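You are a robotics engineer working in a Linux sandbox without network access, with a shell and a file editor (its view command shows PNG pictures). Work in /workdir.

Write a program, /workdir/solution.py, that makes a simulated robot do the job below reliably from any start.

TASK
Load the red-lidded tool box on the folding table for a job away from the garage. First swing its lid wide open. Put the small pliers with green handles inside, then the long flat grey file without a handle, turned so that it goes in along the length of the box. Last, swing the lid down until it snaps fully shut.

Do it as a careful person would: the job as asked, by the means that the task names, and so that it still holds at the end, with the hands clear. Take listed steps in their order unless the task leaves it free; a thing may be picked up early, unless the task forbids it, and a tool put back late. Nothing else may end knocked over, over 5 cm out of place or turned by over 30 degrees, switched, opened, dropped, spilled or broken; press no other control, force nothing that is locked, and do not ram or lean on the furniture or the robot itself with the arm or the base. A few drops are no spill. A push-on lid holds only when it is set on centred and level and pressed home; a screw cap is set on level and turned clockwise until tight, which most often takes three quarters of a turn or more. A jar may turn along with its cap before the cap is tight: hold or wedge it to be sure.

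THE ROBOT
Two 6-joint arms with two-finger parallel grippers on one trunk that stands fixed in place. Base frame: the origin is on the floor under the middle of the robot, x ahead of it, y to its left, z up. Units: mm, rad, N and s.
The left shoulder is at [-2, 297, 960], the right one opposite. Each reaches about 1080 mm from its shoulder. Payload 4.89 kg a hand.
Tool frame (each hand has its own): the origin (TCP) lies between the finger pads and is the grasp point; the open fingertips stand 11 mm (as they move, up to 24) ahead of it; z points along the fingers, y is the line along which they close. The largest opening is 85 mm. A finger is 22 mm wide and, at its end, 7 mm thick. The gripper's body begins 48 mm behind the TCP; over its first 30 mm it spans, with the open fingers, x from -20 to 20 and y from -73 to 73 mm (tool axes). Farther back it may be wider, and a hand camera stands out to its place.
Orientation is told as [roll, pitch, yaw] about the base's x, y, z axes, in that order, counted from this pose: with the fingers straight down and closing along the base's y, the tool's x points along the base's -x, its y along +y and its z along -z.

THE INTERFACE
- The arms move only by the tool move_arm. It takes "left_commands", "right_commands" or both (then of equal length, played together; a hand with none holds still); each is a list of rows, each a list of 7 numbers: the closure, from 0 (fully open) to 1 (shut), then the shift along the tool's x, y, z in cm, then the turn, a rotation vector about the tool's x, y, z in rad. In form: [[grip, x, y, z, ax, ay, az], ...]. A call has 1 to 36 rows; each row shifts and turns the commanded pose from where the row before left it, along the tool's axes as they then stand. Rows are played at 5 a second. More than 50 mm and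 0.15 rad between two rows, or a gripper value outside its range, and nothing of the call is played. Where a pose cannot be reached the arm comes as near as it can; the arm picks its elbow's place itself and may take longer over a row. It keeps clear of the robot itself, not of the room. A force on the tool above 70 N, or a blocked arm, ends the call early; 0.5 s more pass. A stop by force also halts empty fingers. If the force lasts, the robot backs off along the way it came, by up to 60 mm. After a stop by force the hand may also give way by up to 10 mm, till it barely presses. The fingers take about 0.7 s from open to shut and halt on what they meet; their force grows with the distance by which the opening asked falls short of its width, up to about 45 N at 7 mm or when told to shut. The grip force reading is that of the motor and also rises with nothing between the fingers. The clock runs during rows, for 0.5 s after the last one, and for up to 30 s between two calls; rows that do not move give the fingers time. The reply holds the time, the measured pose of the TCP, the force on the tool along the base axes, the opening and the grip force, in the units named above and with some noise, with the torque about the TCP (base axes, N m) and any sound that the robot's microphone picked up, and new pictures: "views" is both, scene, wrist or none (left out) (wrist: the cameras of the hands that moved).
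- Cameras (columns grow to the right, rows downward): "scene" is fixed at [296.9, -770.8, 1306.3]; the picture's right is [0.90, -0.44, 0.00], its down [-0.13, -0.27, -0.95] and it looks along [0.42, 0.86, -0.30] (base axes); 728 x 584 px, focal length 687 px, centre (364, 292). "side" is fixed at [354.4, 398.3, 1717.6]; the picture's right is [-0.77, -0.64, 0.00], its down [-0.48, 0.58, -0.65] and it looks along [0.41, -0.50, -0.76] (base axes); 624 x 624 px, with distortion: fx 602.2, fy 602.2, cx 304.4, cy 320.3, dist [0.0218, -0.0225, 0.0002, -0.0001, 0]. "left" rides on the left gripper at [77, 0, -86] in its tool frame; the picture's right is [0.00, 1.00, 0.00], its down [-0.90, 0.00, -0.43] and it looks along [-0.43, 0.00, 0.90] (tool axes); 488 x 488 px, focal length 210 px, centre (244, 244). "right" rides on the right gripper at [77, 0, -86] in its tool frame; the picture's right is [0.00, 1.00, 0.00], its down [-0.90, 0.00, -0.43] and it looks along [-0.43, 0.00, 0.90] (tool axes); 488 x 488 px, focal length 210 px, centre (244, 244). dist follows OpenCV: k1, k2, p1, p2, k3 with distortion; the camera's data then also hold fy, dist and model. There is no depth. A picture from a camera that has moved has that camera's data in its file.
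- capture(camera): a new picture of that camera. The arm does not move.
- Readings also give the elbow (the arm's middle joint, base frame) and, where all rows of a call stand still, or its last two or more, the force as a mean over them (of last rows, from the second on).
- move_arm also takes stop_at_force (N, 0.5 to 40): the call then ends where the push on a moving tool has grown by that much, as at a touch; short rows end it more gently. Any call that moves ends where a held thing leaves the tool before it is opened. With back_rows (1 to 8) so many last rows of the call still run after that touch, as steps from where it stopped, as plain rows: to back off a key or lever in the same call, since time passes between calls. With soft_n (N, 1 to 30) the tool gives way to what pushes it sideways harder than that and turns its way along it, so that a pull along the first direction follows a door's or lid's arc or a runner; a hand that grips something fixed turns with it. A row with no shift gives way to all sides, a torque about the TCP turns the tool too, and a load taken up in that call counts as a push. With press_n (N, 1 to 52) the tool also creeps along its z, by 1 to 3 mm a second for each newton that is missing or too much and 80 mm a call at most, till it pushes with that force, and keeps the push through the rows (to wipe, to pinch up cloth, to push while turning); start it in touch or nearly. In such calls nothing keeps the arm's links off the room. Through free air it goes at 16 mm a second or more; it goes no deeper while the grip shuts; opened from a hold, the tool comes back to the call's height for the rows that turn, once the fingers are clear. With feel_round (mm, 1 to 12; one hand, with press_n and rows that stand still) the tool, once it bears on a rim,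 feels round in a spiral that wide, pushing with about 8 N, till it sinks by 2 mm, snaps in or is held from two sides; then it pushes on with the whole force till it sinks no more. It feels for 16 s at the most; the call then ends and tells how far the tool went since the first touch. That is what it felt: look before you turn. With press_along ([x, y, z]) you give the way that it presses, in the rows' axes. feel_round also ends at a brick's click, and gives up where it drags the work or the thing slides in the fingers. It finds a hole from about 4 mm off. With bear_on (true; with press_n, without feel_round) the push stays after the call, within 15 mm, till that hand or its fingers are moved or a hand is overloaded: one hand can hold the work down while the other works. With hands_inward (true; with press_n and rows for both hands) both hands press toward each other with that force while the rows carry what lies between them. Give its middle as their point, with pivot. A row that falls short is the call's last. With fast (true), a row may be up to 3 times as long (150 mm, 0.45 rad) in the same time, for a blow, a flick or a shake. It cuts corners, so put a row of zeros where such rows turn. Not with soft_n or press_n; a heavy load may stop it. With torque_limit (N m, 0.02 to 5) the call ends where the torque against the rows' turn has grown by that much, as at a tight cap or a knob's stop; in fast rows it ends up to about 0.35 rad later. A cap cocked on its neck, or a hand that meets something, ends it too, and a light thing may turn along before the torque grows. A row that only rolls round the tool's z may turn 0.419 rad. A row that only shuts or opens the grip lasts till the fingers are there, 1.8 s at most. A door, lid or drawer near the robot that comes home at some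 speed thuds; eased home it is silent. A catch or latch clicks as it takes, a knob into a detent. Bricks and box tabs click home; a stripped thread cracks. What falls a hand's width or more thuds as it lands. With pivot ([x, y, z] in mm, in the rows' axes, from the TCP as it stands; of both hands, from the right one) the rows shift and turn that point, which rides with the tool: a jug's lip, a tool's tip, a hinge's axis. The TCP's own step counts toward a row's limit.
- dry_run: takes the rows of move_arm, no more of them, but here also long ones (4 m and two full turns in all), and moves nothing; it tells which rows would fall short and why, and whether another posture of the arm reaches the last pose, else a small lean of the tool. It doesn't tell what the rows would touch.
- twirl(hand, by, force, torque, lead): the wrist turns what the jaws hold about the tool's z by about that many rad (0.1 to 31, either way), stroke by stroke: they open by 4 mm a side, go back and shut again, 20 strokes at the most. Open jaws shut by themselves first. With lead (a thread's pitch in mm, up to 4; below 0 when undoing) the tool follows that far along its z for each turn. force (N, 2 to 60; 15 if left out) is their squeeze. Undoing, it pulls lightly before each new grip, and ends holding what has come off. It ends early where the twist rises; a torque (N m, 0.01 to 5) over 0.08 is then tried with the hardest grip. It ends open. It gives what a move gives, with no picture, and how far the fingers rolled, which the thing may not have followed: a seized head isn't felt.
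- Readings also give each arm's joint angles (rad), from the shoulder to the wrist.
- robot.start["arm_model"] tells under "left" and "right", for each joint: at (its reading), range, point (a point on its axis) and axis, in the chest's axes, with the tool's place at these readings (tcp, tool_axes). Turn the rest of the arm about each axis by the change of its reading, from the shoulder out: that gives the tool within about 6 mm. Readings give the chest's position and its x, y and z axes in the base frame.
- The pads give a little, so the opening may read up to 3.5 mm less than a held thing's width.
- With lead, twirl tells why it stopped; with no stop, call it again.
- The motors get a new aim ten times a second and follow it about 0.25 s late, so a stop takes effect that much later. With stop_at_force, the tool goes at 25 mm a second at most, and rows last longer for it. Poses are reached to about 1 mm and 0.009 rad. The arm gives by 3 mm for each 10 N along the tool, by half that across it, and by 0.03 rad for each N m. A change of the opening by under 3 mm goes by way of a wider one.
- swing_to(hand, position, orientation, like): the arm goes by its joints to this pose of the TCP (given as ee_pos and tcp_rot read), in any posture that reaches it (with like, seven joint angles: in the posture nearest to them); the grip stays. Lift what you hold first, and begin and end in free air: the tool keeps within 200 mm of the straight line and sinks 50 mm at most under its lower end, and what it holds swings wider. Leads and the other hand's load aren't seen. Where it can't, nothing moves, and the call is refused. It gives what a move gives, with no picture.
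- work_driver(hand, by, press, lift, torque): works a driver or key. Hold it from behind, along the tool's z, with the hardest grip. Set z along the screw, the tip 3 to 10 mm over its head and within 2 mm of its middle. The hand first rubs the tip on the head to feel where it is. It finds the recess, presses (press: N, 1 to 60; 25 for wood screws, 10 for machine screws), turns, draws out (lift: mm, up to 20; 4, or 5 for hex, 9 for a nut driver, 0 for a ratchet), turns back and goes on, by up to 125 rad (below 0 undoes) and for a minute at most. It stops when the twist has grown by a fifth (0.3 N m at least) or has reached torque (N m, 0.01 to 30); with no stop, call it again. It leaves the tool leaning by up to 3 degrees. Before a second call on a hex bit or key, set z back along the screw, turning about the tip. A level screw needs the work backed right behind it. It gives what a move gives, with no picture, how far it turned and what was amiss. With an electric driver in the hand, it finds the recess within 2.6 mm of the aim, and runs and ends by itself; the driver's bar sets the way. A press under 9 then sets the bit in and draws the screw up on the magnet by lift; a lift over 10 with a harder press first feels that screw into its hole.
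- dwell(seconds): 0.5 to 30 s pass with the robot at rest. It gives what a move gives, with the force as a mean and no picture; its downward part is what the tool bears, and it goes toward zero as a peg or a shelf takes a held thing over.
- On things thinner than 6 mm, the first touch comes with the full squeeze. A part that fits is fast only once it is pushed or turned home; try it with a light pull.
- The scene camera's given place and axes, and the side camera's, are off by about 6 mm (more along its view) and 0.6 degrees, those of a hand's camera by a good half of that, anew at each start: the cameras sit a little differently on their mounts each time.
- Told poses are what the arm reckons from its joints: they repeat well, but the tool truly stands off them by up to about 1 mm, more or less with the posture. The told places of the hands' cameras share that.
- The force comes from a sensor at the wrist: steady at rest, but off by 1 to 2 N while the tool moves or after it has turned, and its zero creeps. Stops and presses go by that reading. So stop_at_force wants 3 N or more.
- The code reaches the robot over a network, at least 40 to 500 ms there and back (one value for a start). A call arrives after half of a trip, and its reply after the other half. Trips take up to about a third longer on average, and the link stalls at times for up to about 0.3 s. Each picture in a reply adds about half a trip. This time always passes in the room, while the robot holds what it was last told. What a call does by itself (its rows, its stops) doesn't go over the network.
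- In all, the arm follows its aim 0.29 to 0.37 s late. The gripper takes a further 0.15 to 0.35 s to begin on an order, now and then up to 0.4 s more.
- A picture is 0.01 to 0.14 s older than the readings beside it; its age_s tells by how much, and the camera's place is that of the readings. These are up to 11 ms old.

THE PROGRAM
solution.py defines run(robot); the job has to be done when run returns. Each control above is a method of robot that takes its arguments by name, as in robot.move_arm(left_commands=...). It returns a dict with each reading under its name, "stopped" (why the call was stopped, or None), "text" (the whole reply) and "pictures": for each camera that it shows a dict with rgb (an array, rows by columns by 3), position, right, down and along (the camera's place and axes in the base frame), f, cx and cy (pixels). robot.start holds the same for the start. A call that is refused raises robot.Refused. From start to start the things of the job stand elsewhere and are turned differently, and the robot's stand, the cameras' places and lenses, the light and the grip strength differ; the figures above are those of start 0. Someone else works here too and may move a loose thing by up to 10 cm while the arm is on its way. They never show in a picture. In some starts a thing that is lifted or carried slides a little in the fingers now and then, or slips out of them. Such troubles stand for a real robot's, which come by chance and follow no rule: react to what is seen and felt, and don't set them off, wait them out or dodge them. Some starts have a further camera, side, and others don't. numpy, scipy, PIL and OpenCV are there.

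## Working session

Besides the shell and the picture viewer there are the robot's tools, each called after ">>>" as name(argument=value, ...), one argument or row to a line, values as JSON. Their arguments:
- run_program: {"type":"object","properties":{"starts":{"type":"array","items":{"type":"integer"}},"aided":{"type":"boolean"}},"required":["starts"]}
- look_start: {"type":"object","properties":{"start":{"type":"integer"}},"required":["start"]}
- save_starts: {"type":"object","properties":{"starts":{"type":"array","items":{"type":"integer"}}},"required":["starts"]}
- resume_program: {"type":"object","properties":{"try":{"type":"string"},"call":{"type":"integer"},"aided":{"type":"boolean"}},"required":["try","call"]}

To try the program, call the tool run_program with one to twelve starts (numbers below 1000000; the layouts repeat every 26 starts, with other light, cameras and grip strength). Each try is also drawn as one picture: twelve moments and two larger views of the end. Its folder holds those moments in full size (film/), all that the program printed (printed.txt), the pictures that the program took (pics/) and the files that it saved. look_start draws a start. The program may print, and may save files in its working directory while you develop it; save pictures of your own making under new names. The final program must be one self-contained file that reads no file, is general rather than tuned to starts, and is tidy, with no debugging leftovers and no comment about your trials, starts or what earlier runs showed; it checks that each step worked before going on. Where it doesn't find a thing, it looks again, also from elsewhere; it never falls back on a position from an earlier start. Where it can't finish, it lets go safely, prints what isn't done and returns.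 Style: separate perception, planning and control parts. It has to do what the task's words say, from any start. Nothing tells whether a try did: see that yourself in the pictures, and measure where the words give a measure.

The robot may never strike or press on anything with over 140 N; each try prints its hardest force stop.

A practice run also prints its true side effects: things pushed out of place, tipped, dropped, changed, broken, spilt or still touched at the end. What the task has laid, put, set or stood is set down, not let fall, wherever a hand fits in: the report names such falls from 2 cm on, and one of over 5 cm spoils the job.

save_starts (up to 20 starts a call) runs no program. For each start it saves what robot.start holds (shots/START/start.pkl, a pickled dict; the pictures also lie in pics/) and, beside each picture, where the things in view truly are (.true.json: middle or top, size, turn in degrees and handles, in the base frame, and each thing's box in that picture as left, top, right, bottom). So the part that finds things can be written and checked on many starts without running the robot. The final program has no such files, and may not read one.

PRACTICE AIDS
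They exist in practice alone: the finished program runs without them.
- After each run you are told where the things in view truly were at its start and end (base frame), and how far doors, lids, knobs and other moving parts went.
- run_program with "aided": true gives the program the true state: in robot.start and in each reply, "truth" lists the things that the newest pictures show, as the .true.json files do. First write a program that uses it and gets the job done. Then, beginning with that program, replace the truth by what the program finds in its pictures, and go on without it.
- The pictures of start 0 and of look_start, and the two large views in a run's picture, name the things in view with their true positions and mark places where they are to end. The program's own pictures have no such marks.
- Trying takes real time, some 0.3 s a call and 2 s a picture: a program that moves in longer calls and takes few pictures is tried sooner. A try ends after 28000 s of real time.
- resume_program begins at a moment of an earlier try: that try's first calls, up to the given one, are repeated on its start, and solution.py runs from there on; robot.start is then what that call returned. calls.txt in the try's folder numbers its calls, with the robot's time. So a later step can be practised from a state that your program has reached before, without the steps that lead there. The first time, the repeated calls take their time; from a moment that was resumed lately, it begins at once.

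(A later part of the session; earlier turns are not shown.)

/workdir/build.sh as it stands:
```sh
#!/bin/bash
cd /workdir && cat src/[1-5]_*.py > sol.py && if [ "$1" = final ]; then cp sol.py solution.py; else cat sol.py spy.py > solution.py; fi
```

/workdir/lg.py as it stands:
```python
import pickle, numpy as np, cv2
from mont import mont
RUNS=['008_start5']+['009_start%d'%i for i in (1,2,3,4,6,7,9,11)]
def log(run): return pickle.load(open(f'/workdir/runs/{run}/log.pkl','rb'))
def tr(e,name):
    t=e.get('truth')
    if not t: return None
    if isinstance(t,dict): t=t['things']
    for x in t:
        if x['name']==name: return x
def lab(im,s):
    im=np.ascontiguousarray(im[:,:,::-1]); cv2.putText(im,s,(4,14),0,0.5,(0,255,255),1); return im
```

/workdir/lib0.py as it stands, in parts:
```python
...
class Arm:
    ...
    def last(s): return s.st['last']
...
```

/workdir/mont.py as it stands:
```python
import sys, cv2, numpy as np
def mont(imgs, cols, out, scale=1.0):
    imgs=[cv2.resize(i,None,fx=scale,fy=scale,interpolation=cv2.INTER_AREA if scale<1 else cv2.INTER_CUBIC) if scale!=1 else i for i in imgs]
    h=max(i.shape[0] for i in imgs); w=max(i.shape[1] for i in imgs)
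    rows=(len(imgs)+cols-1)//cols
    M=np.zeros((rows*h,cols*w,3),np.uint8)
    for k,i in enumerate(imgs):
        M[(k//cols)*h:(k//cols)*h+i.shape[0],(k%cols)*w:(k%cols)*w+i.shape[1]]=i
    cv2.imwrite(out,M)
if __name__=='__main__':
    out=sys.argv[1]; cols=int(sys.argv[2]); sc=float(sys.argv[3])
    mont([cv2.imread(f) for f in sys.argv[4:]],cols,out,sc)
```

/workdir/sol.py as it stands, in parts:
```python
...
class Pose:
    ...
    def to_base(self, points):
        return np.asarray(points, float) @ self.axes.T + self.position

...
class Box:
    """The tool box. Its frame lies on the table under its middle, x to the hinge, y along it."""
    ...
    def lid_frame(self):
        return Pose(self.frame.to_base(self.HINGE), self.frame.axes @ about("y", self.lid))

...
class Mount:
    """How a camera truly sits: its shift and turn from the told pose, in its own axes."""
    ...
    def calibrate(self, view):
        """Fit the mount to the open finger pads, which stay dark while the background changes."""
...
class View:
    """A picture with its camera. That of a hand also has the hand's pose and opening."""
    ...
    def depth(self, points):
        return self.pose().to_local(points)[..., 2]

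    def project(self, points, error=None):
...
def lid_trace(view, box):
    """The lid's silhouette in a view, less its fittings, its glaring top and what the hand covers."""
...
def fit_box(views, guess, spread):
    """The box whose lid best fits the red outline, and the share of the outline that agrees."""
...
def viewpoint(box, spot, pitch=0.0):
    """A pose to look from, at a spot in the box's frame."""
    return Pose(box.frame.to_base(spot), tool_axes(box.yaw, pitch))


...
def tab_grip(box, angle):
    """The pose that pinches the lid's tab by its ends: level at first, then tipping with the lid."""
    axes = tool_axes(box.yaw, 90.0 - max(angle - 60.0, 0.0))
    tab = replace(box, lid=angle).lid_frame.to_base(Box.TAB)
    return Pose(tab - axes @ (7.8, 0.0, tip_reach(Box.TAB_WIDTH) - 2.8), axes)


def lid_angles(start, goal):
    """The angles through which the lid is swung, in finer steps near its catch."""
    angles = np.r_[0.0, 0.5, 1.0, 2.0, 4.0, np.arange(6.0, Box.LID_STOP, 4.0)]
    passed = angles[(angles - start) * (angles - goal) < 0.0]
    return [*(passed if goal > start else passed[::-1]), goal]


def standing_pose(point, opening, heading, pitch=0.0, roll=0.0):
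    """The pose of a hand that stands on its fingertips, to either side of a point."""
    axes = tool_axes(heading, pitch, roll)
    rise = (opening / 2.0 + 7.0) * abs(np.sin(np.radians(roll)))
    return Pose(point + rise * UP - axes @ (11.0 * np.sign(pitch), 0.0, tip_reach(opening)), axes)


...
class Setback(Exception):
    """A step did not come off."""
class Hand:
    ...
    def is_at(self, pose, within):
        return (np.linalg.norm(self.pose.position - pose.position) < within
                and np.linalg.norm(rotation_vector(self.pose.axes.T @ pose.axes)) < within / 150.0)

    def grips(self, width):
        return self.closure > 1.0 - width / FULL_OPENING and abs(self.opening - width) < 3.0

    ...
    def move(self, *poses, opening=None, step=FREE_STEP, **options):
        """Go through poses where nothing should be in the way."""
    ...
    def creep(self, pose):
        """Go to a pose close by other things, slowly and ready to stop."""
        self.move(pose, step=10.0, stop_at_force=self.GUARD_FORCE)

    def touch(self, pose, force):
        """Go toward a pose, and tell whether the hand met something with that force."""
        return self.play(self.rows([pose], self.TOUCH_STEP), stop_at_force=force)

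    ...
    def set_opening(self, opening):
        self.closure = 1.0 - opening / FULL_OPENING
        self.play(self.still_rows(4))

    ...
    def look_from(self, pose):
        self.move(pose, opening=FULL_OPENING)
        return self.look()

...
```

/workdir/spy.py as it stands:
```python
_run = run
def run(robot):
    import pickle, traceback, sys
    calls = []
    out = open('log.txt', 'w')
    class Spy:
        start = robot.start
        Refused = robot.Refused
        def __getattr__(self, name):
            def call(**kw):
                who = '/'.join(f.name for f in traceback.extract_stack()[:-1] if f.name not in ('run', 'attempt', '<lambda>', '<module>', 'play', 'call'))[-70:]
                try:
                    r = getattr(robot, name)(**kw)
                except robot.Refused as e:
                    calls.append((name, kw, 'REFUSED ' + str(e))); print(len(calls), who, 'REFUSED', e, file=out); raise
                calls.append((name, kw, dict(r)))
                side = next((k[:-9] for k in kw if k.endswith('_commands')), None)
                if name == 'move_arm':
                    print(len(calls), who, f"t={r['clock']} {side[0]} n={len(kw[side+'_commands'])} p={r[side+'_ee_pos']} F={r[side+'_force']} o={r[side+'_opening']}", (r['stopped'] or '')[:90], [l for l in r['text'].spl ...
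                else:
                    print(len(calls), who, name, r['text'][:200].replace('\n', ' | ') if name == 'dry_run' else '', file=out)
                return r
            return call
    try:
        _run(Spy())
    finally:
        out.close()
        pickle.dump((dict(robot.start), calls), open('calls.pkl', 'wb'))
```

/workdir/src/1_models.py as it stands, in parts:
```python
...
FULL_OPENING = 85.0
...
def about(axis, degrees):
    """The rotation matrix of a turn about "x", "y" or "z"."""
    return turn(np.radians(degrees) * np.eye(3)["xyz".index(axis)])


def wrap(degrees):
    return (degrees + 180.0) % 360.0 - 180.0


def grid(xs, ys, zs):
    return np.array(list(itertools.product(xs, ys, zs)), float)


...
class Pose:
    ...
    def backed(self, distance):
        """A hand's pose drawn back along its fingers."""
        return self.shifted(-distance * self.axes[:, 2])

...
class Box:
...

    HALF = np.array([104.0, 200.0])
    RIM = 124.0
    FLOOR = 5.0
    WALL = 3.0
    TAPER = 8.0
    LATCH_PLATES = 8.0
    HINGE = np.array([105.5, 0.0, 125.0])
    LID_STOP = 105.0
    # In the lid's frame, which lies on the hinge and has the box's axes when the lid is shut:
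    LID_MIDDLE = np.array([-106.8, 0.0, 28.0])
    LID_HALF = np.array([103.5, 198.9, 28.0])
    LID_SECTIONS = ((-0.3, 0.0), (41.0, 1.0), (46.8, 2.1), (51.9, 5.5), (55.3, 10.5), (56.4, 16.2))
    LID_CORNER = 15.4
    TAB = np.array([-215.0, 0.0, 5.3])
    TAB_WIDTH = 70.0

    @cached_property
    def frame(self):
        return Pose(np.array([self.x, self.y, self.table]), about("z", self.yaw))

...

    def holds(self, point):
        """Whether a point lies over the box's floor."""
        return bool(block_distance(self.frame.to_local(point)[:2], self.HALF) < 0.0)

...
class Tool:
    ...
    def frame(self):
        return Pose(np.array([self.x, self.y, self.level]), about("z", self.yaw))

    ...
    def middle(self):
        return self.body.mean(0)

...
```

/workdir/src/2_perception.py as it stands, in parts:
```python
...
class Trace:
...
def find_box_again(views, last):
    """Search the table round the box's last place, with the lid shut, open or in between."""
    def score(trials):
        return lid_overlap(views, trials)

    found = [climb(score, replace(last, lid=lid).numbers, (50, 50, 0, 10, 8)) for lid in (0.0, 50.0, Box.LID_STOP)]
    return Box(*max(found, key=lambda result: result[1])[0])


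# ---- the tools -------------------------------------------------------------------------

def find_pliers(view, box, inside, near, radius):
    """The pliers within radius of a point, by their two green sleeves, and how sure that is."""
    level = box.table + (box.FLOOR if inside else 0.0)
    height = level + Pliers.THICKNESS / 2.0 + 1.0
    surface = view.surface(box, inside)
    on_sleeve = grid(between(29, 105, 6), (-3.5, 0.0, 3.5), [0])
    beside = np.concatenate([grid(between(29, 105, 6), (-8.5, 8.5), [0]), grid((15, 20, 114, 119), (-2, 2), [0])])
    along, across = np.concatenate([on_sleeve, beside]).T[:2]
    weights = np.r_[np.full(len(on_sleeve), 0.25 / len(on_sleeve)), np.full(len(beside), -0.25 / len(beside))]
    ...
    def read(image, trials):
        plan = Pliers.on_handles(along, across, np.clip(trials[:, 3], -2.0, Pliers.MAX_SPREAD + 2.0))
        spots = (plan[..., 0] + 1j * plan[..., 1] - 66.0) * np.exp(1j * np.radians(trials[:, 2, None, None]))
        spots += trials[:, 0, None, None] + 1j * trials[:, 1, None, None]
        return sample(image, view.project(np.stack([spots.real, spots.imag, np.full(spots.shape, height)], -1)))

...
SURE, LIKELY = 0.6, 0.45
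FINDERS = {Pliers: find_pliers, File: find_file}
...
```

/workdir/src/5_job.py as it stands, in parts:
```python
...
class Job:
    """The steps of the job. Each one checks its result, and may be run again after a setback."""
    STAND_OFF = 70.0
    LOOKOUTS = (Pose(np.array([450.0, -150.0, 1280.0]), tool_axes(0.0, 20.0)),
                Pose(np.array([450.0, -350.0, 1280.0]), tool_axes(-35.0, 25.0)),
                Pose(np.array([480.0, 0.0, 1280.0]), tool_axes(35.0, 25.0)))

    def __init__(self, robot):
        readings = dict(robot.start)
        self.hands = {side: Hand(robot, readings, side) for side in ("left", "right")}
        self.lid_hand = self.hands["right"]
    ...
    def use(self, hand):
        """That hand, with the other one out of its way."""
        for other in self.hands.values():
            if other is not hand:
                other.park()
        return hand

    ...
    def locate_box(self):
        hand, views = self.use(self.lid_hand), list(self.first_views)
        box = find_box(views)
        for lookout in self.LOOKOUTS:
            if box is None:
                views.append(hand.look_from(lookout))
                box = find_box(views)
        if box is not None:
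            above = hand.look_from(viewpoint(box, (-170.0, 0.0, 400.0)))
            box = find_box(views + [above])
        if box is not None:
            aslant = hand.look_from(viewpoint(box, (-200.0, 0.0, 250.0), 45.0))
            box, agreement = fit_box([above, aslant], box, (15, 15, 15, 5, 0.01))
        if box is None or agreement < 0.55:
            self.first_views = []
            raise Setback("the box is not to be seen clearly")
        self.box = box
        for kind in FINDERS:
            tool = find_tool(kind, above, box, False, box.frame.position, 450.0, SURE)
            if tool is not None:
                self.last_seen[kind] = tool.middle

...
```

```bash
cd /workdir && cut -c1-210 runs/010_start26/log.txt
```

```text
1 _run_module_as_main/_run_code/locate_box/use/park/move t=2.3 l n=7 p=[379.8, 380.1, 1249.9] F=[0.0, 0.5, 0.7] o=85.3  
2 _run_module_as_main/_run_code/locate_box/look_from/move t=6.5 r n=9 p=[655.6, -106.2, 1140.9] F=[0.1, 0.2, 0.2] o=85.3  
3 _run_module_as_main/_run_code/locate_box/look_from/look capture 
4 _run_module_as_main/_run_code/locate_box/look_from/move t=10.0 r n=8 p=[627.3, -102.1, 989.5] F=[-3.8, 0.0, 1.8] o=85.3  
5 _run_module_as_main/_run_code/locate_box/look_from/look capture 
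6 _run_module_as_main/_run_code/open_lid/face_tab/move t=14.6 r n=2 p=[627.2, -99.6, 990.3] F=[-3.9, 0.0, 1.5] o=85.3  
7 _run_module_as_main/_run_code/open_lid/face_tab/look_from/move t=16.9 r n=8 p=[634.3, -100.5, 877.9] F=[-7.3, 0.9, 3.6] o=85.3  
8 _run_module_as_main/_run_code/open_lid/face_tab/look_from/look capture 
9 _run_module_as_main/_run_code/open_lid/swing_lid/creep/move t=20.7 r n=8 p=[704.1, -100.3, 878.0] F=[-0.3, 0.2, -0.3] o=85.3  
10 _run_module_as_main/_run_code/open_lid/swing_lid/set_opening t=23.0 r n=4 p=[704.0, -100.4, 878.1] F=[-1.7, -0.9, -0.1] o=69.8  
11 _run_module_as_main/_run_code/open_lid/swing_lid/move t=25.8 r n=11 p=[721.5, -100.1, 957.9] F=[-1.8, -0.3, -3.0] o=69.8  
12 _run_module_as_main/_run_code/open_lid/swing_lid/move t=28.7 r n=11 p=[823.9, -100.8, 1065.3] F=[1.3, 2.5, -5.4] o=69.8  
13 _run_module_as_main/_run_code/open_lid/swing_lid/move t=31.6 r n=11 p=[976.9, -103.1, 1087.9] F=[1.4, 0.2, -12.0] o=69.8  
14 _run_module_as_main/_run_code/open_lid/swing_lid/set_opening t=33.4 r n=4 p=[977.2, -103.3, 1089.8] F=[3.2, -0.4, -1.6] o=85.3  
15 _run_module_as_main/_run_code/open_lid/swing_lid/move t=34.7 r n=3 p=[924.5, -102.0, 1136.7] F=[2.6, -0.3, -1.4] o=85.3  
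16 _run_module_as_main/_run_code/open_lid/look capture 
17 _run_module_as_main/_run_code/open_lid/check_box/look_from/move t=37.2 r n=8 p=[656.7, -102.0, 1139.4] F=[4.5, -0.1, -2.0] o=85.3  
18 _run_module_as_main/_run_code/open_lid/check_box/look_from/look capture 
19 _run_module_as_main/_run_code/stow/search/use/park/move t=41.0 r n=12 p=[380.0, -379.2, 1250.4] F=[6.9, -0.5, -2.7] o=85.3  
20 _run_module_as_main/_run_code/stow/search/can_reach dry_run every row is in reach
21 _run_module_as_main/_run_code/stow/search/look_from/move t=44.4 l n=13 p=[705.7, 176.9, 1004.5] F=[-0.1, 0.0, 1.0] o=85.3  
22 _run_module_as_main/_run_code/stow/search/look_from/look capture 
23 _run_module_as_main/_run_code/stow/choose_way/can_reach dry_run every row is in reach
24 _run_module_as_main/_run_code/stow/choose_way/can_reach dry_run every row is in reach
25 _run_module_as_main/_run_code/stow/transfer/move t=48.5 l n=10 p=[703.9, 184.2, 923.9] F=[4.4, -5.5, 1.5] o=22.0  
26 _run_module_as_main/_run_code/stow/transfer/take/come_down/creep/move t=54.9 l n=15 p=[702.9, 183.7, 788.6] F=[0.0, 0.4, 0.3] o=22.0  
27 _run_module_as_main/_run_code/stow/transfer/take/come_down/look capture 
28 _run_module_as_main/_run_code/stow/transfer/take/move t=56.3 l n=2 p=[701.9, 182.3, 779.2] F=[-0.4, 0.5, -0.5] o=22.0  
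29 _run_module_as_main/_run_code/stow/transfer/take/touch t=58.5 l n=8 p=[702.8, 183.5, 764.2] F=[0.1, -0.6, 1.3] o=22.0 stopped in row 8 (left hand): the force on the tool changed by as much as was asked; the 
30 _run_module_as_main/_run_code/stow/transfer/take/move t=59.5 l n=2 p=[702.9, 183.3, 765.2] F=[0.1, -0.3, 0.4] o=22.0  
31 _run_module_as_main/_run_code/stow/transfer/take/set_opening t=61.6 l n=4 p=[702.8, 183.3, 765.3] F=[0.0, -0.4, 0.3] o=12.2  
32 _run_module_as_main/_run_code/stow/transfer/carry/move t=63.1 l n=4 p=[702.6, 183.2, 784.1] F=[0.0, 0.0, -1.0] o=12.2  
33 _run_module_as_main/_run_code/stow/transfer/carry/move t=67.7 l n=19 p=[842.8, -25.3, 922.9] F=[1.7, -1.8, -0.5] o=12.2  
34 _run_module_as_main/_run_code/stow/transfer/carry/set_down t=73.7 l n=14 p=[844.3, -27.6, 789.6] F=[-0.5, -0.1, -0.7] o=12.2  
35 _run_module_as_main/_run_code/stow/transfer/carry/set_down/touch t=76.0 l n=9 p=[843.9, -26.2, 770.3] F=[0.5, -0.7, -1.4] o=12.2 stopped in row 9 (left hand): the force on the tool changed by as much as was 
36 _run_module_as_main/_run_code/stow/transfer/set_opening t=77.9 l n=4 p=[844.0, -26.2, 770.3] F=[0.6, -0.4, -0.7] o=22.0  
37 _run_module_as_main/_run_code/stow/transfer/move t=80.2 l n=8 p=[842.4, -25.9, 923.6] F=[0.3, -0.2, -0.4] o=22.0  
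38 _run_module_as_main/_run_code/stow/search/use/park/move t=84.7 l n=19 p=[380.4, 380.8, 1249.3] F=[-6.8, 6.4, -1.4] o=22.0  
39 _run_module_as_main/_run_code/stow/search/can_reach dry_run every row is in reach
40 _run_module_as_main/_run_code/stow/search/look_from/move t=88.8 r n=16 p=[767.1, -25.3, 1005.5] F=[7.0, -0.5, -2.8] o=85.3  
41 _run_module_as_main/_run_code/stow/search/look_from/look capture 
42 _run_module_as_main/_run_code/stow/search/can_reach dry_run every row is in reach
43 _run_module_as_main/_run_code/stow/search/look_from/move t=91.2 r n=6 p=[609.9, 79.3, 1005.1] F=[7.1, -0.9, -3.0] o=85.3  
44 _run_module_as_main/_run_code/stow/search/look_from/look capture 
45 _run_module_as_main/_run_code/stow/choose_way/can_reach dry_run every row is in reach
46 _run_module_as_main/_run_code/stow/choose_way/can_reach dry_run every row is in reach
47 _run_module_as_main/_run_code/stow/transfer/move t=98.5 r n=13 p=[626.7, 80.9, 922.3] F=[10.4, 2.5, -4.7] o=38.5  
48 _run_module_as_main/_run_code/stow/transfer/take/come_down/creep/move t=104.8 r n=15 p=[627.0, 80.4, 786.2] F=[0.2, 0.1, 0.4] o=38.5  
49 _run_module_as_main/_run_code/stow/transfer/take/come_down/look capture 
50 _run_module_as_main/_run_code/stow/transfer/take/move t=107.3 r n=2 p=[625.2, 80.5, 779.0] F=[0.1, 0.1, 0.0] o=38.5  
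51 _run_module_as_main/_run_code/stow/transfer/take/touch t=109.5 r n=8 p=[624.4, 80.2, 762.3] F=[-0.2, 0.1, 1.0] o=38.5 stopped in row 8 (right hand): the force on the tool changed by as much as was asked; the
52 _run_module_as_main/_run_code/stow/transfer/take/move t=110.6 r n=2 p=[624.4, 80.4, 763.2] F=[0.3, 0.2, -0.2] o=38.5  
53 _run_module_as_main/_run_code/stow/transfer/take/set_opening t=112.5 r n=4 p=[624.7, 80.4, 764.5] F=[-0.1, -0.1, 0.5] o=24.5  
54 _run_module_as_main/_run_code/stow/transfer/carry/move t=113.9 r n=4 p=[626.1, 80.4, 781.2] F=[-0.3, -0.2, -2.2] o=24.5  
55 _run_module_as_main/_run_code/stow/transfer/carry/move t=118.0 r n=17 p=[807.3, -85.7, 922.0] F=[0.2, 0.5, -2.0] o=24.5  
56 _run_module_as_main/_run_code/stow/transfer/carry/set_down t=124.0 r n=14 p=[807.9, -86.1, 787.8] F=[0.6, -0.2, -1.4] o=24.5  
57 _run_module_as_main/_run_code/stow/transfer/carry/set_down/touch t=126.4 r n=9 p=[807.1, -86.1, 769.2] F=[-0.4, -0.1, -0.4] o=24.5 stopped in row 9 (right hand): the force on the tool changed by as much as w
58 _run_module_as_main/_run_code/stow/transfer/set_opening t=128.2 r n=4 p=[807.0, -86.1, 769.2] F=[-0.5, 0.1, 0.0] o=33.8  
59 _run_module_as_main/_run_code/stow/transfer/move t=130.5 r n=8 p=[807.5, -85.9, 922.5] F=[-0.4, 0.2, -0.4] o=33.8  
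60 _run_module_as_main/_run_code/stow/search/can_reach dry_run every row is in reach
61 _run_module_as_main/_run_code/stow/search/look_from/move t=134.1 r n=14 p=[766.6, -86.0, 1004.1] F=[-3.7, -3.4, 1.6] o=85.3  
62 _run_module_as_main/_run_code/stow/search/look_from/look capture 
63 _run_module_as_main/_run_code/shut_lid/check_box/look_from/move t=139.0 r n=6 p=[657.2, -99.8, 1139.8] F=[-6.4, -3.4, 2.3] o=85.3  
64 _run_module_as_main/_run_code/shut_lid/check_box/look_from/look capture 
65 _run_module_as_main/_run_code/shut_lid/face_tab/look_from/move t=141.9 r n=9 p=[944.2, -104.5, 1136.0] F=[-8.1, -3.2, 3.3] o=85.3  
66 _run_module_as_main/_run_code/shut_lid/face_tab/look_from/look capture 
67 _run_module_as_main/_run_code/shut_lid/swing_lid/creep/move t=145.7 r n=9 p=[994.8, -104.4, 1086.9] F=[-0.1, -0.2, 0.1] o=85.3  
68 _run_module_as_main/_run_code/shut_lid/swing_lid/set_opening t=147.6 r n=4 p=[994.8, -104.3, 1087.0] F=[1.6, 1.2, 0.2] o=69.8  
69 _run_module_as_main/_run_code/shut_lid/swing_lid/move t=150.7 r n=12 p=[825.8, -101.6, 1068.9] F=[-6.2, -3.8, 9.0] o=69.8  
70 _run_module_as_main/_run_code/shut_lid/swing_lid/move t=153.5 r n=11 p=[726.1, -95.7, 955.3] F=[-7.8, -2.5, 1.0] o=69.8  
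71 _run_module_as_main/_run_code/shut_lid/swing_lid/move t=156.4 r n=11 p=[710.6, -95.2, 882.6] F=[-5.2, 0.2, 16.4] o=69.8  ['heard: click']
72 _run_module_as_main/_run_code/shut_lid/swing_lid/move t=157.5 r n=2 p=[710.5, -95.8, 877.5] F=[1.4, 3.4, 18.7] o=69.8  
73 _run_module_as_main/_run_code/shut_lid/swing_lid/set_opening t=159.8 r n=4 p=[710.4, -95.8, 877.4] F=[-3.2, 0.1, 1.3] o=85.3  
74 _run_module_as_main/_run_code/shut_lid/swing_lid/move t=161.0 r n=3 p=[639.7, -94.9, 870.7] F=[-2.6, 0.1, 0.8] o=85.3  
75 _run_module_as_main/_run_code/shut_lid/swing_lid/move t=162.1 r n=2 p=[640.5, -94.1, 876.7] F=[-3.3, 0.1, 1.0] o=85.3  
76 _run_module_as_main/_run_code/shut_lid/leave_tab/move t=164.3 r n=8 p=[632.5, -94.1, 990.2] F=[0.3, 0.3, -0.2] o=85.3  
77 _run_module_as_main/_run_code/shut_lid/look_from/move t=166.6 r n=8 p=[638.9, -94.1, 877.7] F=[-3.2, 0.3, 1.2] o=85.3  
78 _run_module_as_main/_run_code/shut_lid/look_from/look capture 
79 _run_module_as_main/_run_code/shut_lid/leave_tab/move t=169.2 r n=8 p=[631.3, -94.3, 990.4] F=[0.1, 0.0, 0.1] o=85.3  
80 _run_module_as_main/_run_code/park/move t=172.4 r n=13 p=[379.0, -378.0, 1250.3] F=[4.2, 0.1, -1.2] o=85.3  
```

```bash
cd /workdir && sed -n '1,16p;72,90p' runs/010_start31/log.txt | cut -c1-200; ls runs/010_start31/pics | head -50
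```

```text
1 _run_module_as_main/_run_code/locate_box/use/park/move t=2.1 l n=6 p=[379.2, 380.4, 1250.2] F=[-0.5, -0.5, 0.3] o=85.2  
2 _run_module_as_main/_run_code/locate_box/look_from/move t=6.3 r n=9 p=[656.8, -48.8, 1140.8] F=[-0.5, 0.6, -0.6] o=85.2  
3 _run_module_as_main/_run_code/locate_box/look_from/look capture 
4 _run_module_as_main/_run_code/locate_box/look_from/move t=9.8 r n=8 p=[628.3, -49.4, 989.7] F=[0.8, 1.6, 2.3] o=85.2  
5 _run_module_as_main/_run_code/locate_box/look_from/look capture 
6 _run_module_as_main/_run_code/open_lid/face_tab/move t=13.9 r n=2 p=[627.0, -50.3, 990.0] F=[0.4, 2.7, 1.8] o=85.2  
7 _run_module_as_main/_run_code/open_lid/face_tab/look_from/move t=16.2 r n=8 p=[634.5, -50.3, 878.1] F=[0.4, 2.8, 3.1] o=85.2  
8 _run_module_as_main/_run_code/open_lid/face_tab/look_from/look capture 
9 _run_module_as_main/_run_code/open_lid/swing_lid/creep/move t=20.1 r n=8 p=[703.9, -49.3, 878.6] F=[-0.5, 0.1, 0.3] o=85.2  
10 _run_module_as_main/_run_code/open_lid/swing_lid/set_opening t=22.1 r n=4 p=[703.7, -49.5, 878.7] F=[-0.9, -1.8, 1.0] o=70.1  
11 _run_module_as_main/_run_code/open_lid/swing_lid/move t=25.0 r n=11 p=[728.0, -49.0, 971.7] F=[-0.5, 1.0, -2.3] o=70.1  
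12 _run_module_as_main/_run_code/open_lid/swing_lid/move t=28.1 r n=11 p=[838.3, -49.8, 1072.7] F=[0.7, 0.7, -2.1] o=70.1  
13 _run_module_as_main/_run_code/open_lid/swing_lid/move t=30.9 r n=10 p=[977.8, -49.0, 1088.4] F=[0.4, -2.0, -6.4] o=70.1  
14 _run_module_as_main/_run_code/open_lid/swing_lid/set_opening t=32.8 r n=4 p=[977.7, -48.9, 1089.4] F=[-0.1, -1.0, -1.4] o=85.2  
15 _run_module_as_main/_run_code/open_lid/swing_lid/move t=34.1 r n=3 p=[925.2, -48.5, 1136.3] F=[0.6, -1.1, -1.5] o=85.2  
16 _run_module_as_main/_run_code/open_lid/look capture 
72 _run_module_as_main/_run_code/shut_lid/check_box/look_from/look capture 
73 _run_module_as_main/_run_code/shut_lid/face_tab/look_from/move t=165.5 r n=8 p=[918.5, -46.9, 1135.5] F=[-3.3, 2.5, -1.6] o=85.2  
74 _run_module_as_main/_run_code/shut_lid/face_tab/look_from/look capture 
75 _run_module_as_main/_run_code/shut_lid/swing_lid/creep/move t=169.5 r n=9 p=[973.4, -47.1, 1090.9] F=[-0.5, -0.5, 0.3] o=85.2  
76 _run_module_as_main/_run_code/shut_lid/swing_lid/set_opening t=171.6 r n=4 p=[973.4, -47.1, 1091.1] F=[-0.7, -0.8, 0.6] o=55.2  
77 _run_module_as_main/_run_code/shut_lid/swing_lid/set_opening t=173.7 r n=4 p=[973.4, -47.1, 1091.1] F=[-0.2, -1.2, 0.7] o=85.2  
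78 _run_module_as_main/_run_code/shut_lid/swing_lid/move t=175.1 r n=3 p=[918.6, -46.0, 1135.1] F=[-0.5, -0.3, -0.9] o=85.2  
79 _run_module_as_main/_run_code/shut_lid/check_box/look_from/move t=177.4 r n=8 p=[662.4, -43.4, 1140.3] F=[0.4, -1.6, -0.5] o=85.2  
80 _run_module_as_main/_run_code/shut_lid/check_box/look_from/look capture 
81 _run_module_as_main/_run_code/shut_lid/face_tab/look_from/move t=180.0 r n=8 p=[921.6, -47.0, 1134.0] F=[-0.1, -0.4, 0.1] o=85.2  
82 _run_module_as_main/_run_code/shut_lid/face_tab/look_from/look capture 
83 _run_module_as_main/_run_code/shut_lid/swing_lid/creep/move t=183.8 r n=8 p=[974.8, -46.8, 1091.2] F=[0.1, -0.8, -0.4] o=85.2  
84 _run_module_as_main/_run_code/shut_lid/swing_lid/set_opening t=185.8 r n=4 p=[974.8, -46.7, 1091.1] F=[-0.2, -0.5, -0.1] o=55.2  
85 _run_module_as_main/_run_code/shut_lid/swing_lid/set_opening t=187.9 r n=4 p=[974.8, -46.7, 1091.1] F=[-0.6, -0.6, -0.5] o=85.2  
86 _run_module_as_main/_run_code/shut_lid/swing_lid/move t=189.2 r n=3 p=[920.5, -46.5, 1136.2] F=[1.0, -0.1, 0.0] o=85.2  
87 _run_module_as_main/_run_code/shut_lid/check_box/look_from/move t=191.5 r n=8 p=[662.8, -42.2, 1140.7] F=[-0.1, -0.8, -1.2] o=85.2  
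88 _run_module_as_main/_run_code/shut_lid/check_box/look_from/look capture 
89 _run_module_as_main/_run_code/shut_lid/face_tab/look_from/move t=194.1 r n=8 p=[923.9, -48.3, 1134.5] F=[0.0, -0.5, 0.0] o=85.2  
90 _run_module_as_main/_run_code/shut_lid/face_tab/look_from/look capture 
000_left.json
000_left.png
000_right.json
000_right.png
000_scene.json
000_scene.png
000_side.json
000_side.png
004_right.json
004_right.png
006_right.json
006_right.png
010_right.json
010_right.png
021_right.json
021_right.png
023_right.json
023_right.png
028_left.json
028_left.png
035_left.json
035_left.png
052_left.json
052_left.png
057_right.json
057_right.png
068_right.json
068_right.png
075_right.json
075_right.png
091_right.json
091_right.png
093_right.json
093_right.png
095_right.json
095_right.png
102_right.json
102_right.png
105_right.json
105_right.png
112_right.json
112_right.png
114_right.json
114_right.png
121_right.json
121_right.png
123_right.json
123_right.png
```

View /workdir/runs/010_start26/film.png

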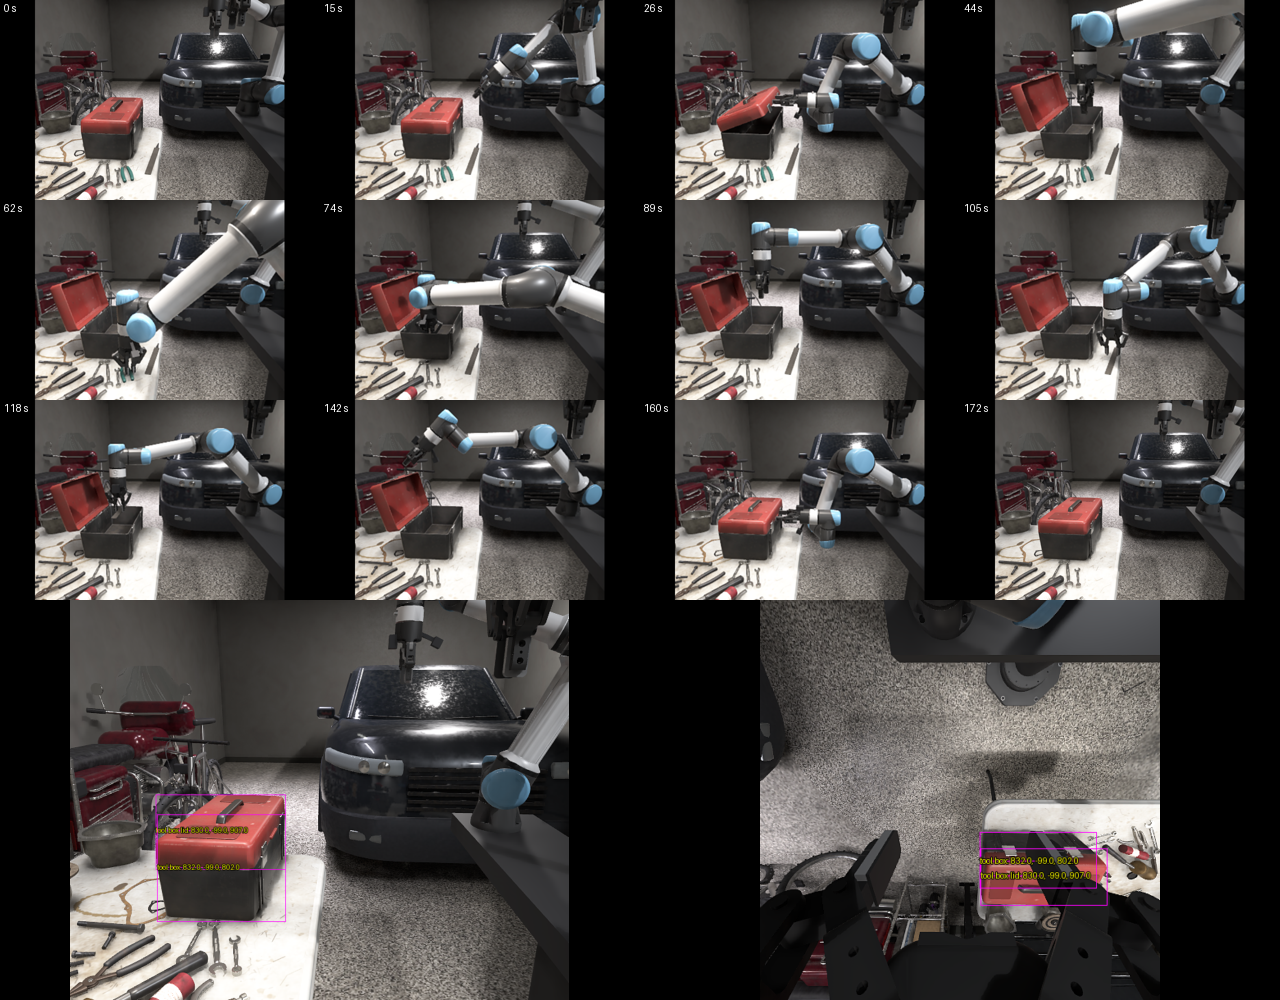

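```bash
cd /workdir && sed -i "s/('run', 'attempt', '<lambda>', '<module>', 'play', 'call')/('run', 'attempt', '<lambda>', '<module>', 'play', 'call', '_run_module_as_main', '_run_code', 'move', 'look')/" spy.py && cat > rp.py <<'E'
"""replay helpers"""
import pickle, sys, numpy as np, cv2
import sol
from sol import *
from mont import mont
from lg import lab
np.set_printoptions(suppress=True,linewidth=200,precision=1)
def load(run): return pickle.load(open(f'/workdir/runs/{run}/calls.pkl','rb'))
def tp(r,side): return Pose(np.array(r[side+'_ee_pos'],float),Rotation.from_euler('xyz',r[side+'_tcp_rot']).as_matrix()@np.diag([-1.,1,-1]))
def views(run):
    """{call number: View}; 0 -> dict of start views"""
    start,calls=load(run); M={'left':Mount(),'right':Mount()}; R=dict(start); V={}
    def mk(side,pic):
        v=View(pic,M[side],tp(R,side),R[side+'_opening']); v.side=side
        if v.opening>84: M[side].calibrate(v)
        return v
    V[0]={n:(mk(n,p) if n in M else View(p)) for n,p in start['pictures'].items()}
    who=[l.split()[1] for l in open(f'/workdir/runs/{run}/log.txt') if l[0].isdigit()]
    for i,(name,kw,r) in enumerate(calls,1):
        if isinstance(r,str): continue
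        if name=='move_arm': R.update(r)
        if name=='capture':
            V[i]=mk(kw['camera'],r['pictures'][kw['camera']]); V[i].who=who[i-1]
    return V
def draw(v,pts,im=None,col=(0,255,0)):
    im=np.ascontiguousarray(v.picture['rgb'][...,:3]).copy() if im is None else im
    for p in v.project(pts[v.depth(pts)>5]):
        if np.abs(p).max()<2000: im[int(np.clip(round(p[1]),0,im.shape[0]-1)),int(np.clip(round(p[0]),0,im.shape[1]-1))]=col
    return im
def tracepts(v,b):
    t=lid_trace(v,b); im=v.picture['rgb'][...,:3].copy()
    if t:
        for p in t.locate(b.numbers): cv2.circle(im,(int(round(p[0])),int(round(p[1]))),1,(0,255,0),-1)
    return im
E
python3 - <<'E'
from rp import *
ims=[]
for run,tb,(a,b,c,d) in (('010_start26',(825.2,-102,740,0,105),(16,18,64,66)),('010_start31',(827,-50,740,0,105),(16,18,72,74))):
    V=views(run); B=Box(*tb); print(run,V[a].mount.error[:3],V[a].mount.error[3:]*1000,V[a].mount.calibrated)
    for s in ([a,b],[c],[d],[c,d]):
        vs=[V[k] for k in s]
        f,q=fit_box(vs,B,(20,20,.01,5,10)); g,q2=fit_box(vs,B,(20,20,.01,5,.001))
        print(s,f.numbers-B.numbers,round(q,2),g.numbers-B.numbers,round(q2,2),'tab',f.lid_frame.to_base(Box.TAB)-B.lid_frame.to_base(Box.TAB))
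    ims+=[lab(tracepts(V[k],B),str(k)) for k in (a,c,d)]
mont(ims,3,'v/a.png')
E
```

```text
010_start26 [-2.5  0.5  6.1] [-0.1 -1.3 -2. ] True
[16, 18] [ 5.   2.8 -0.  -1.1 -0.4] 0.93 [ 4.3  4.   0.  -1.3 -0. ] 0.94 tab [ 3.5 -0.5  0.4]
[64] [ 7.2  2.1  0.  -1.6 -1.5] 1.0 [ 6.9  1.6  0.  -1.6 -0. ] 1.0 tab [ 1.6 -2.5  1.5]
[66] [ 4.9  6.  -0.  -1.5 -0.6] 0.87 [ 4.3  7.8 -0.  -1.9 -0. ] 0.87 tab [2.7 1.6 0.6]
[64, 66] [ 5.1  3.8  0.  -1.2 -0.7] 0.92 [ 4.2  6.3  0.  -1.7 -0. ] 0.91 tab [2.5 0.4 0.7]
010_start31 [-3.9  0.6  4.3] [-0.4 -1.5  0.1] True
[16, 18] [ 1.7  2.1  0.  -0.2 -0.4] 0.92 [ 1.   3.3  0.  -0.4 -0. ] 0.92 tab [0.4 1.5 0.4]
[72] [ 4.5  4.6  0.  -0.6 -2.5] 1.0 [ 4.1  4.1  0.  -0.7 -0. ] 1.0 tab [-4.4  2.9  2.4]
[74] [ 1.5  5.2  0.  -0.7 -0.6] 0.92 [ 0.3  4.7  0.  -0.6 -0. ] 0.86 tab [-0.8  3.2  0.6]
[72, 74] [ 1.7  5.1  0.  -0.7 -0.7] 0.95 [ 0.5  4.7  0.  -0.6 -0. ] 0.92 tab [-0.8  3.1  0.7]
```

View /workdir/v/a.png

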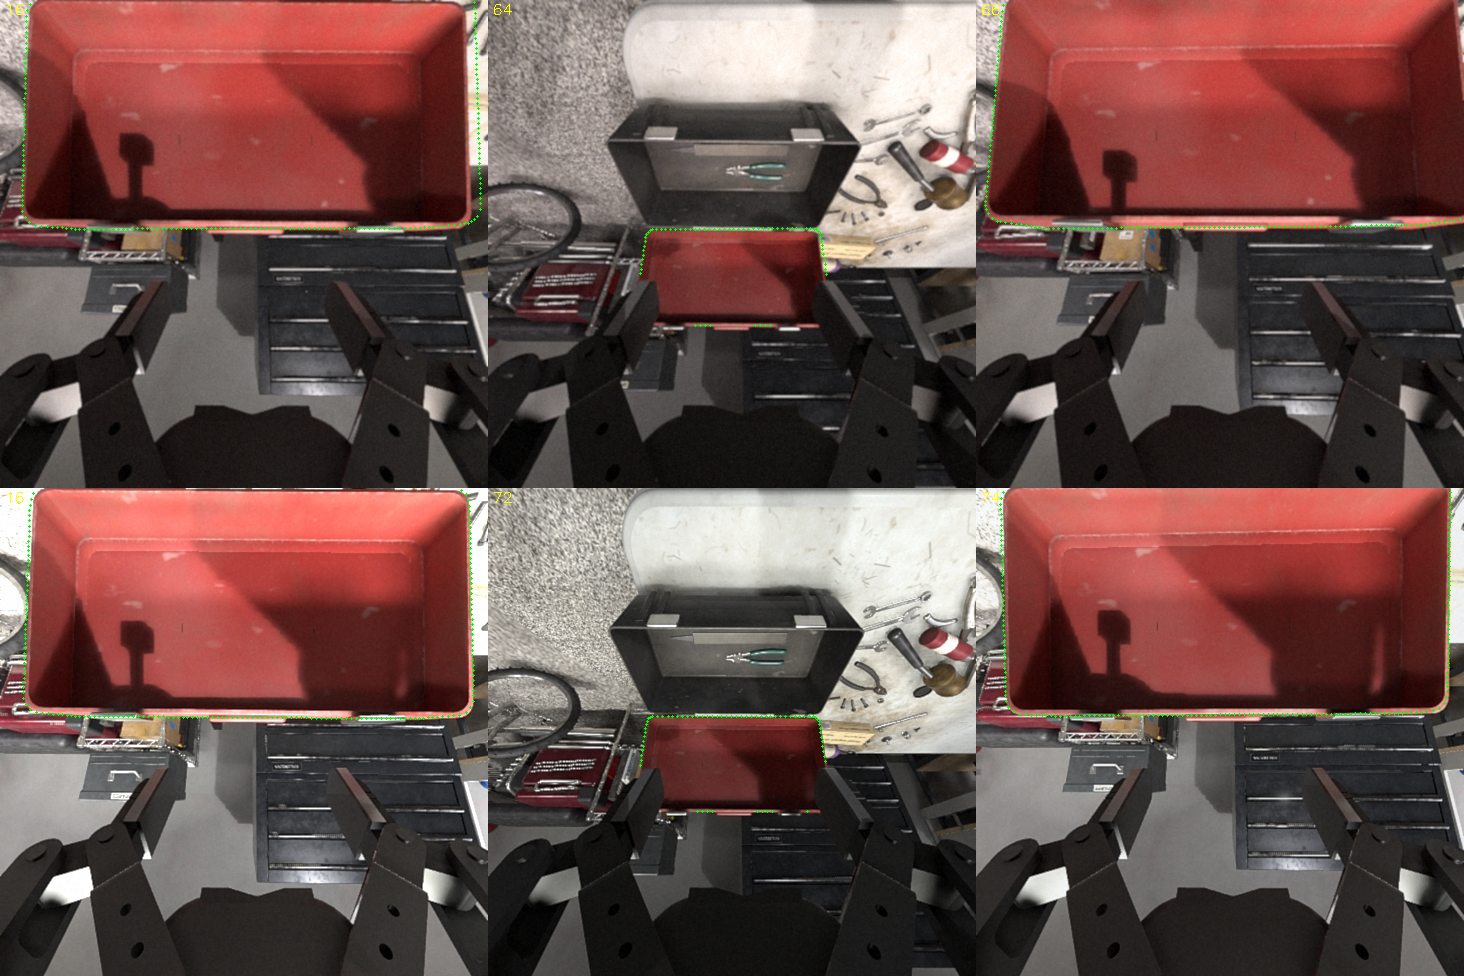

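```bash
cd /workdir && python3 - <<'E'
p='src/5_job.py'; s=open(p).read()
a=s.index("        if box is None or agreement < 0.55:"); b=s.index("    # ---- the tools")
s=s[:a]+'''        if box is not None and agreement > 0.55:
            close = hand.look_from(tab_grip(box, 0.0).backed(self.STAND_OFF))
            box, agreement = fit_box([close], box, (4, 4, 4, 1, 0.001))
        if box is None or agreement < 0.7:
            self.first_views = []
            raise Setback("the box is not to be seen clearly")
        self.box = replace(box, lid=0.0)
        for kind in FINDERS:
            tool = find_tool(kind, above, box, False, box.frame.position, 450.0, SURE)
            if tool is not None:
                self.last_seen[kind] = tool.middle

    def check_box(self, pose, tolerance):
        """Look at the box from a pose, and follow it where it has moved by more than the tolerance."""
        seen = measure_box(self.use(self.lid_hand).look_from(pose), self.box)
        if seen is None:
            raise Setback("the box is not to be seen clearly")
        kept = replace(self.box, lid=seen.lid)
        self.box = seen if seen.distance_from(kept) > tolerance else kept

    def check_from_afar(self):
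        self.check_box(viewpoint(self.box, (-130.0, 0.0, 400.0), 45.0), 15.0)

    def check_from_tab(self):
        self.check_box(tab_grip(self.box, self.box.lid).backed(self.STAND_OFF), 0.0)

    def swing_lid(self, goal):
        """Pinch the lid's tab, swing it to an angle, let go and stand off."""
        hand = self.lid_hand
        self.check_from_tab()
        hand.move(tab_grip(self.box, self.box.lid).backed(self.STAND_OFF / 2.0))
        try:
            hand.creep(tab_grip(self.box, self.box.lid))
            hand.set_opening(Box.TAB_WIDTH - 15.0)
            for angles in np.array_split(lid_angles(self.box.lid, goal), 3):
                if not hand.grips(Box.TAB_WIDTH):
                    raise Setback("the fingers do not hold the lid's tab")
                if len(angles):
                    hand.move(*(tab_grip(self.box, angle) for angle in angles), step=20.0)
        finally:
            hand.set_opening(FULL_OPENING)
            hand.move(hand.pose.backed(self.STAND_OFF))

    def open_lid(self):
        if not self.lid_hand.is_at(tab_grip(self.box, 0.0).backed(self.STAND_OFF), 10.0):
            self.check_from_afar()
        if self.box.lid < Box.LID_STOP:
            self.swing_lid(Box.LID_STOP - 3.0)
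            self.box = replace(self.box, lid=Box.LID_STOP)
            self.check_from_tab()
        if self.box.lid < Box.LID_STOP:
            raise Setback(f"the lid stands at {self.box.lid:.0f} degrees")

    def shut_lid(self):
        hand = self.lid_hand
        self.check_from_afar()
        hand.heard_click = False
        if self.box.lid > 5.0:
            self.swing_lid(-0.5)
            self.box = replace(self.box, lid=0.0)
        if not hand.heard_click:
            self.press_lid()
        self.check_from_tab()
        if self.box.lid > (1.5 if hand.heard_click else 0.6):
            raise Setback("the lid has not snapped shut")

    def press_lid(self):
        """Press on the front of a lid that rests on its catch."""
        hand, aslant = self.lid_hand, viewpoint(self.box, (-200.0, 0.0, 250.0), 45.0)
        top = self.box.lid_frame.to_base(Box.LID_MIDDLE + (-75.0, 0.0, Box.LID_HALF[2]))
        pose = standing_pose(top, 0.0, self.box.yaw)
        hand.move(aslant, pose.backed(50.0), opening=0.0)
        hand.touch(pose.backed(-20.0), 20.0)
        hand.move(pose.backed(50.0), aslant)

'''+s[b:]
s=s.replace("STAND_OFF = 70.0","STAND_OFF = 80.0")
open(p,'w').write(s)
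p='src/2_perception.py'; s=open(p).read()
s=s.replace('''    return Box(*max(found, key=lambda result: result[1])[0])
''','''    return Box(*max(found, key=lambda result: result[1])[0])


def measure_box(view, last):
    """The box and its lid's angle as a view shows them, on the same table as before; or None."""
    box, agreement = fit_box([view], last, (20, 20, 0.01, 5, 10))
    if agreement < 0.65:
        box, agreement = fit_box([view], find_box_again([view], last), (20, 20, 0.01, 5, 10))
    if box.lid > Box.LID_BALANCE:
        box, agreement = fit_box([view], replace(box, lid=Box.LID_STOP), (20, 20, 0.01, 5, 0.001))
        box = replace(box, lid=Box.LID_STOP)
    return box if agreement > 0.55 else None
''')
open(p,'w').write(s)
p='src/1_models.py'; s=open(p).read()
s=s.replace('''    LID_STOP = 105.0
''','''    LID_STOP = 105.0
    LID_BALANCE = 85.0  # Past this angle the lid leans back on its stop by itself.
''')
s=s.replace('''    def holds(self, point):
        """Whether a point lies''','''    def distance_from(self, other):
        """How far the corners lie from those of another box, at most."""
        corners = grid((-1, 1), (-1, 1), [0]) * (*self.HALF, 0.0)
        return np.linalg.norm(self.frame.to_base(corners) - other.frame.to_base(corners), axis=1).max()

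    def holds(self, point):
        """Whether a point lies''')
open(p,'w').write(s)
p='spy.py'; s=open(p).read()
s=s.replace('''    try:
        _run(Spy())''','''    global find_tool, measure_box
    np.set_printoptions(suppress=True, precision=1)
    def truth(name):
        t = calls[-1][2].get('truth')
        t = t['things'] if isinstance(t, dict) else t
        return next((x for x in t or [] if x['name'] == name), None)
    def find_tool(kind, view, box, inside, near, radius, least):
        tool, q = FINDERS[kind](view, box, inside, near, radius)
        t = truth('small pliers' if kind is Pliers else 'flat file')
        err = ''
        if t and tool:
            d = (tool.frame.position - t['centre']) @ about('z', t['yaw']) - ((-40, -4.5, 0) if kind is Pliers else (-25, 0, 0))
            err = f"err {d[:2]} {wrap(2 * (tool.yaw - t['yaw'])) / 2:.1f}"
        print(f"   SEE {kind.NAME} in={inside} q={q:.2f}/{least}", tool and (tool.middle[:2], round(tool.yaw)), err, file=out)
        return tool if q > least else None
    _measure = measure_box
    def measure_box(view, last):
        b = _measure(view, last)
        t, l = truth('tool box'), truth('tool box lid')
        err = ''
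        if b and t and l:
            T = Box((t['centre'][0] + l['pivot'][0] - 105.5) / 2, (t['centre'][1] + l['pivot'][1]) / 2, 740, t['yaw'] + 90, l['now'])
            tab = lambda x: x.lid_frame.to_base(Box.TAB)
            err = f"err {b.numbers - T.numbers} tab {tab(b) - tab(T)} | old {(last.numbers - T.numbers)[:4]} tab {tab(replace(last, lid=T.lid)) - tab(T)}"
        print('   BOX', b and b.numbers, err, file=out)
        return b
    try:
        _run(Spy())''')
open(p,'w').write(s)
E
./build.sh; python3 -c "import solution"
```

```text
(no output)
```

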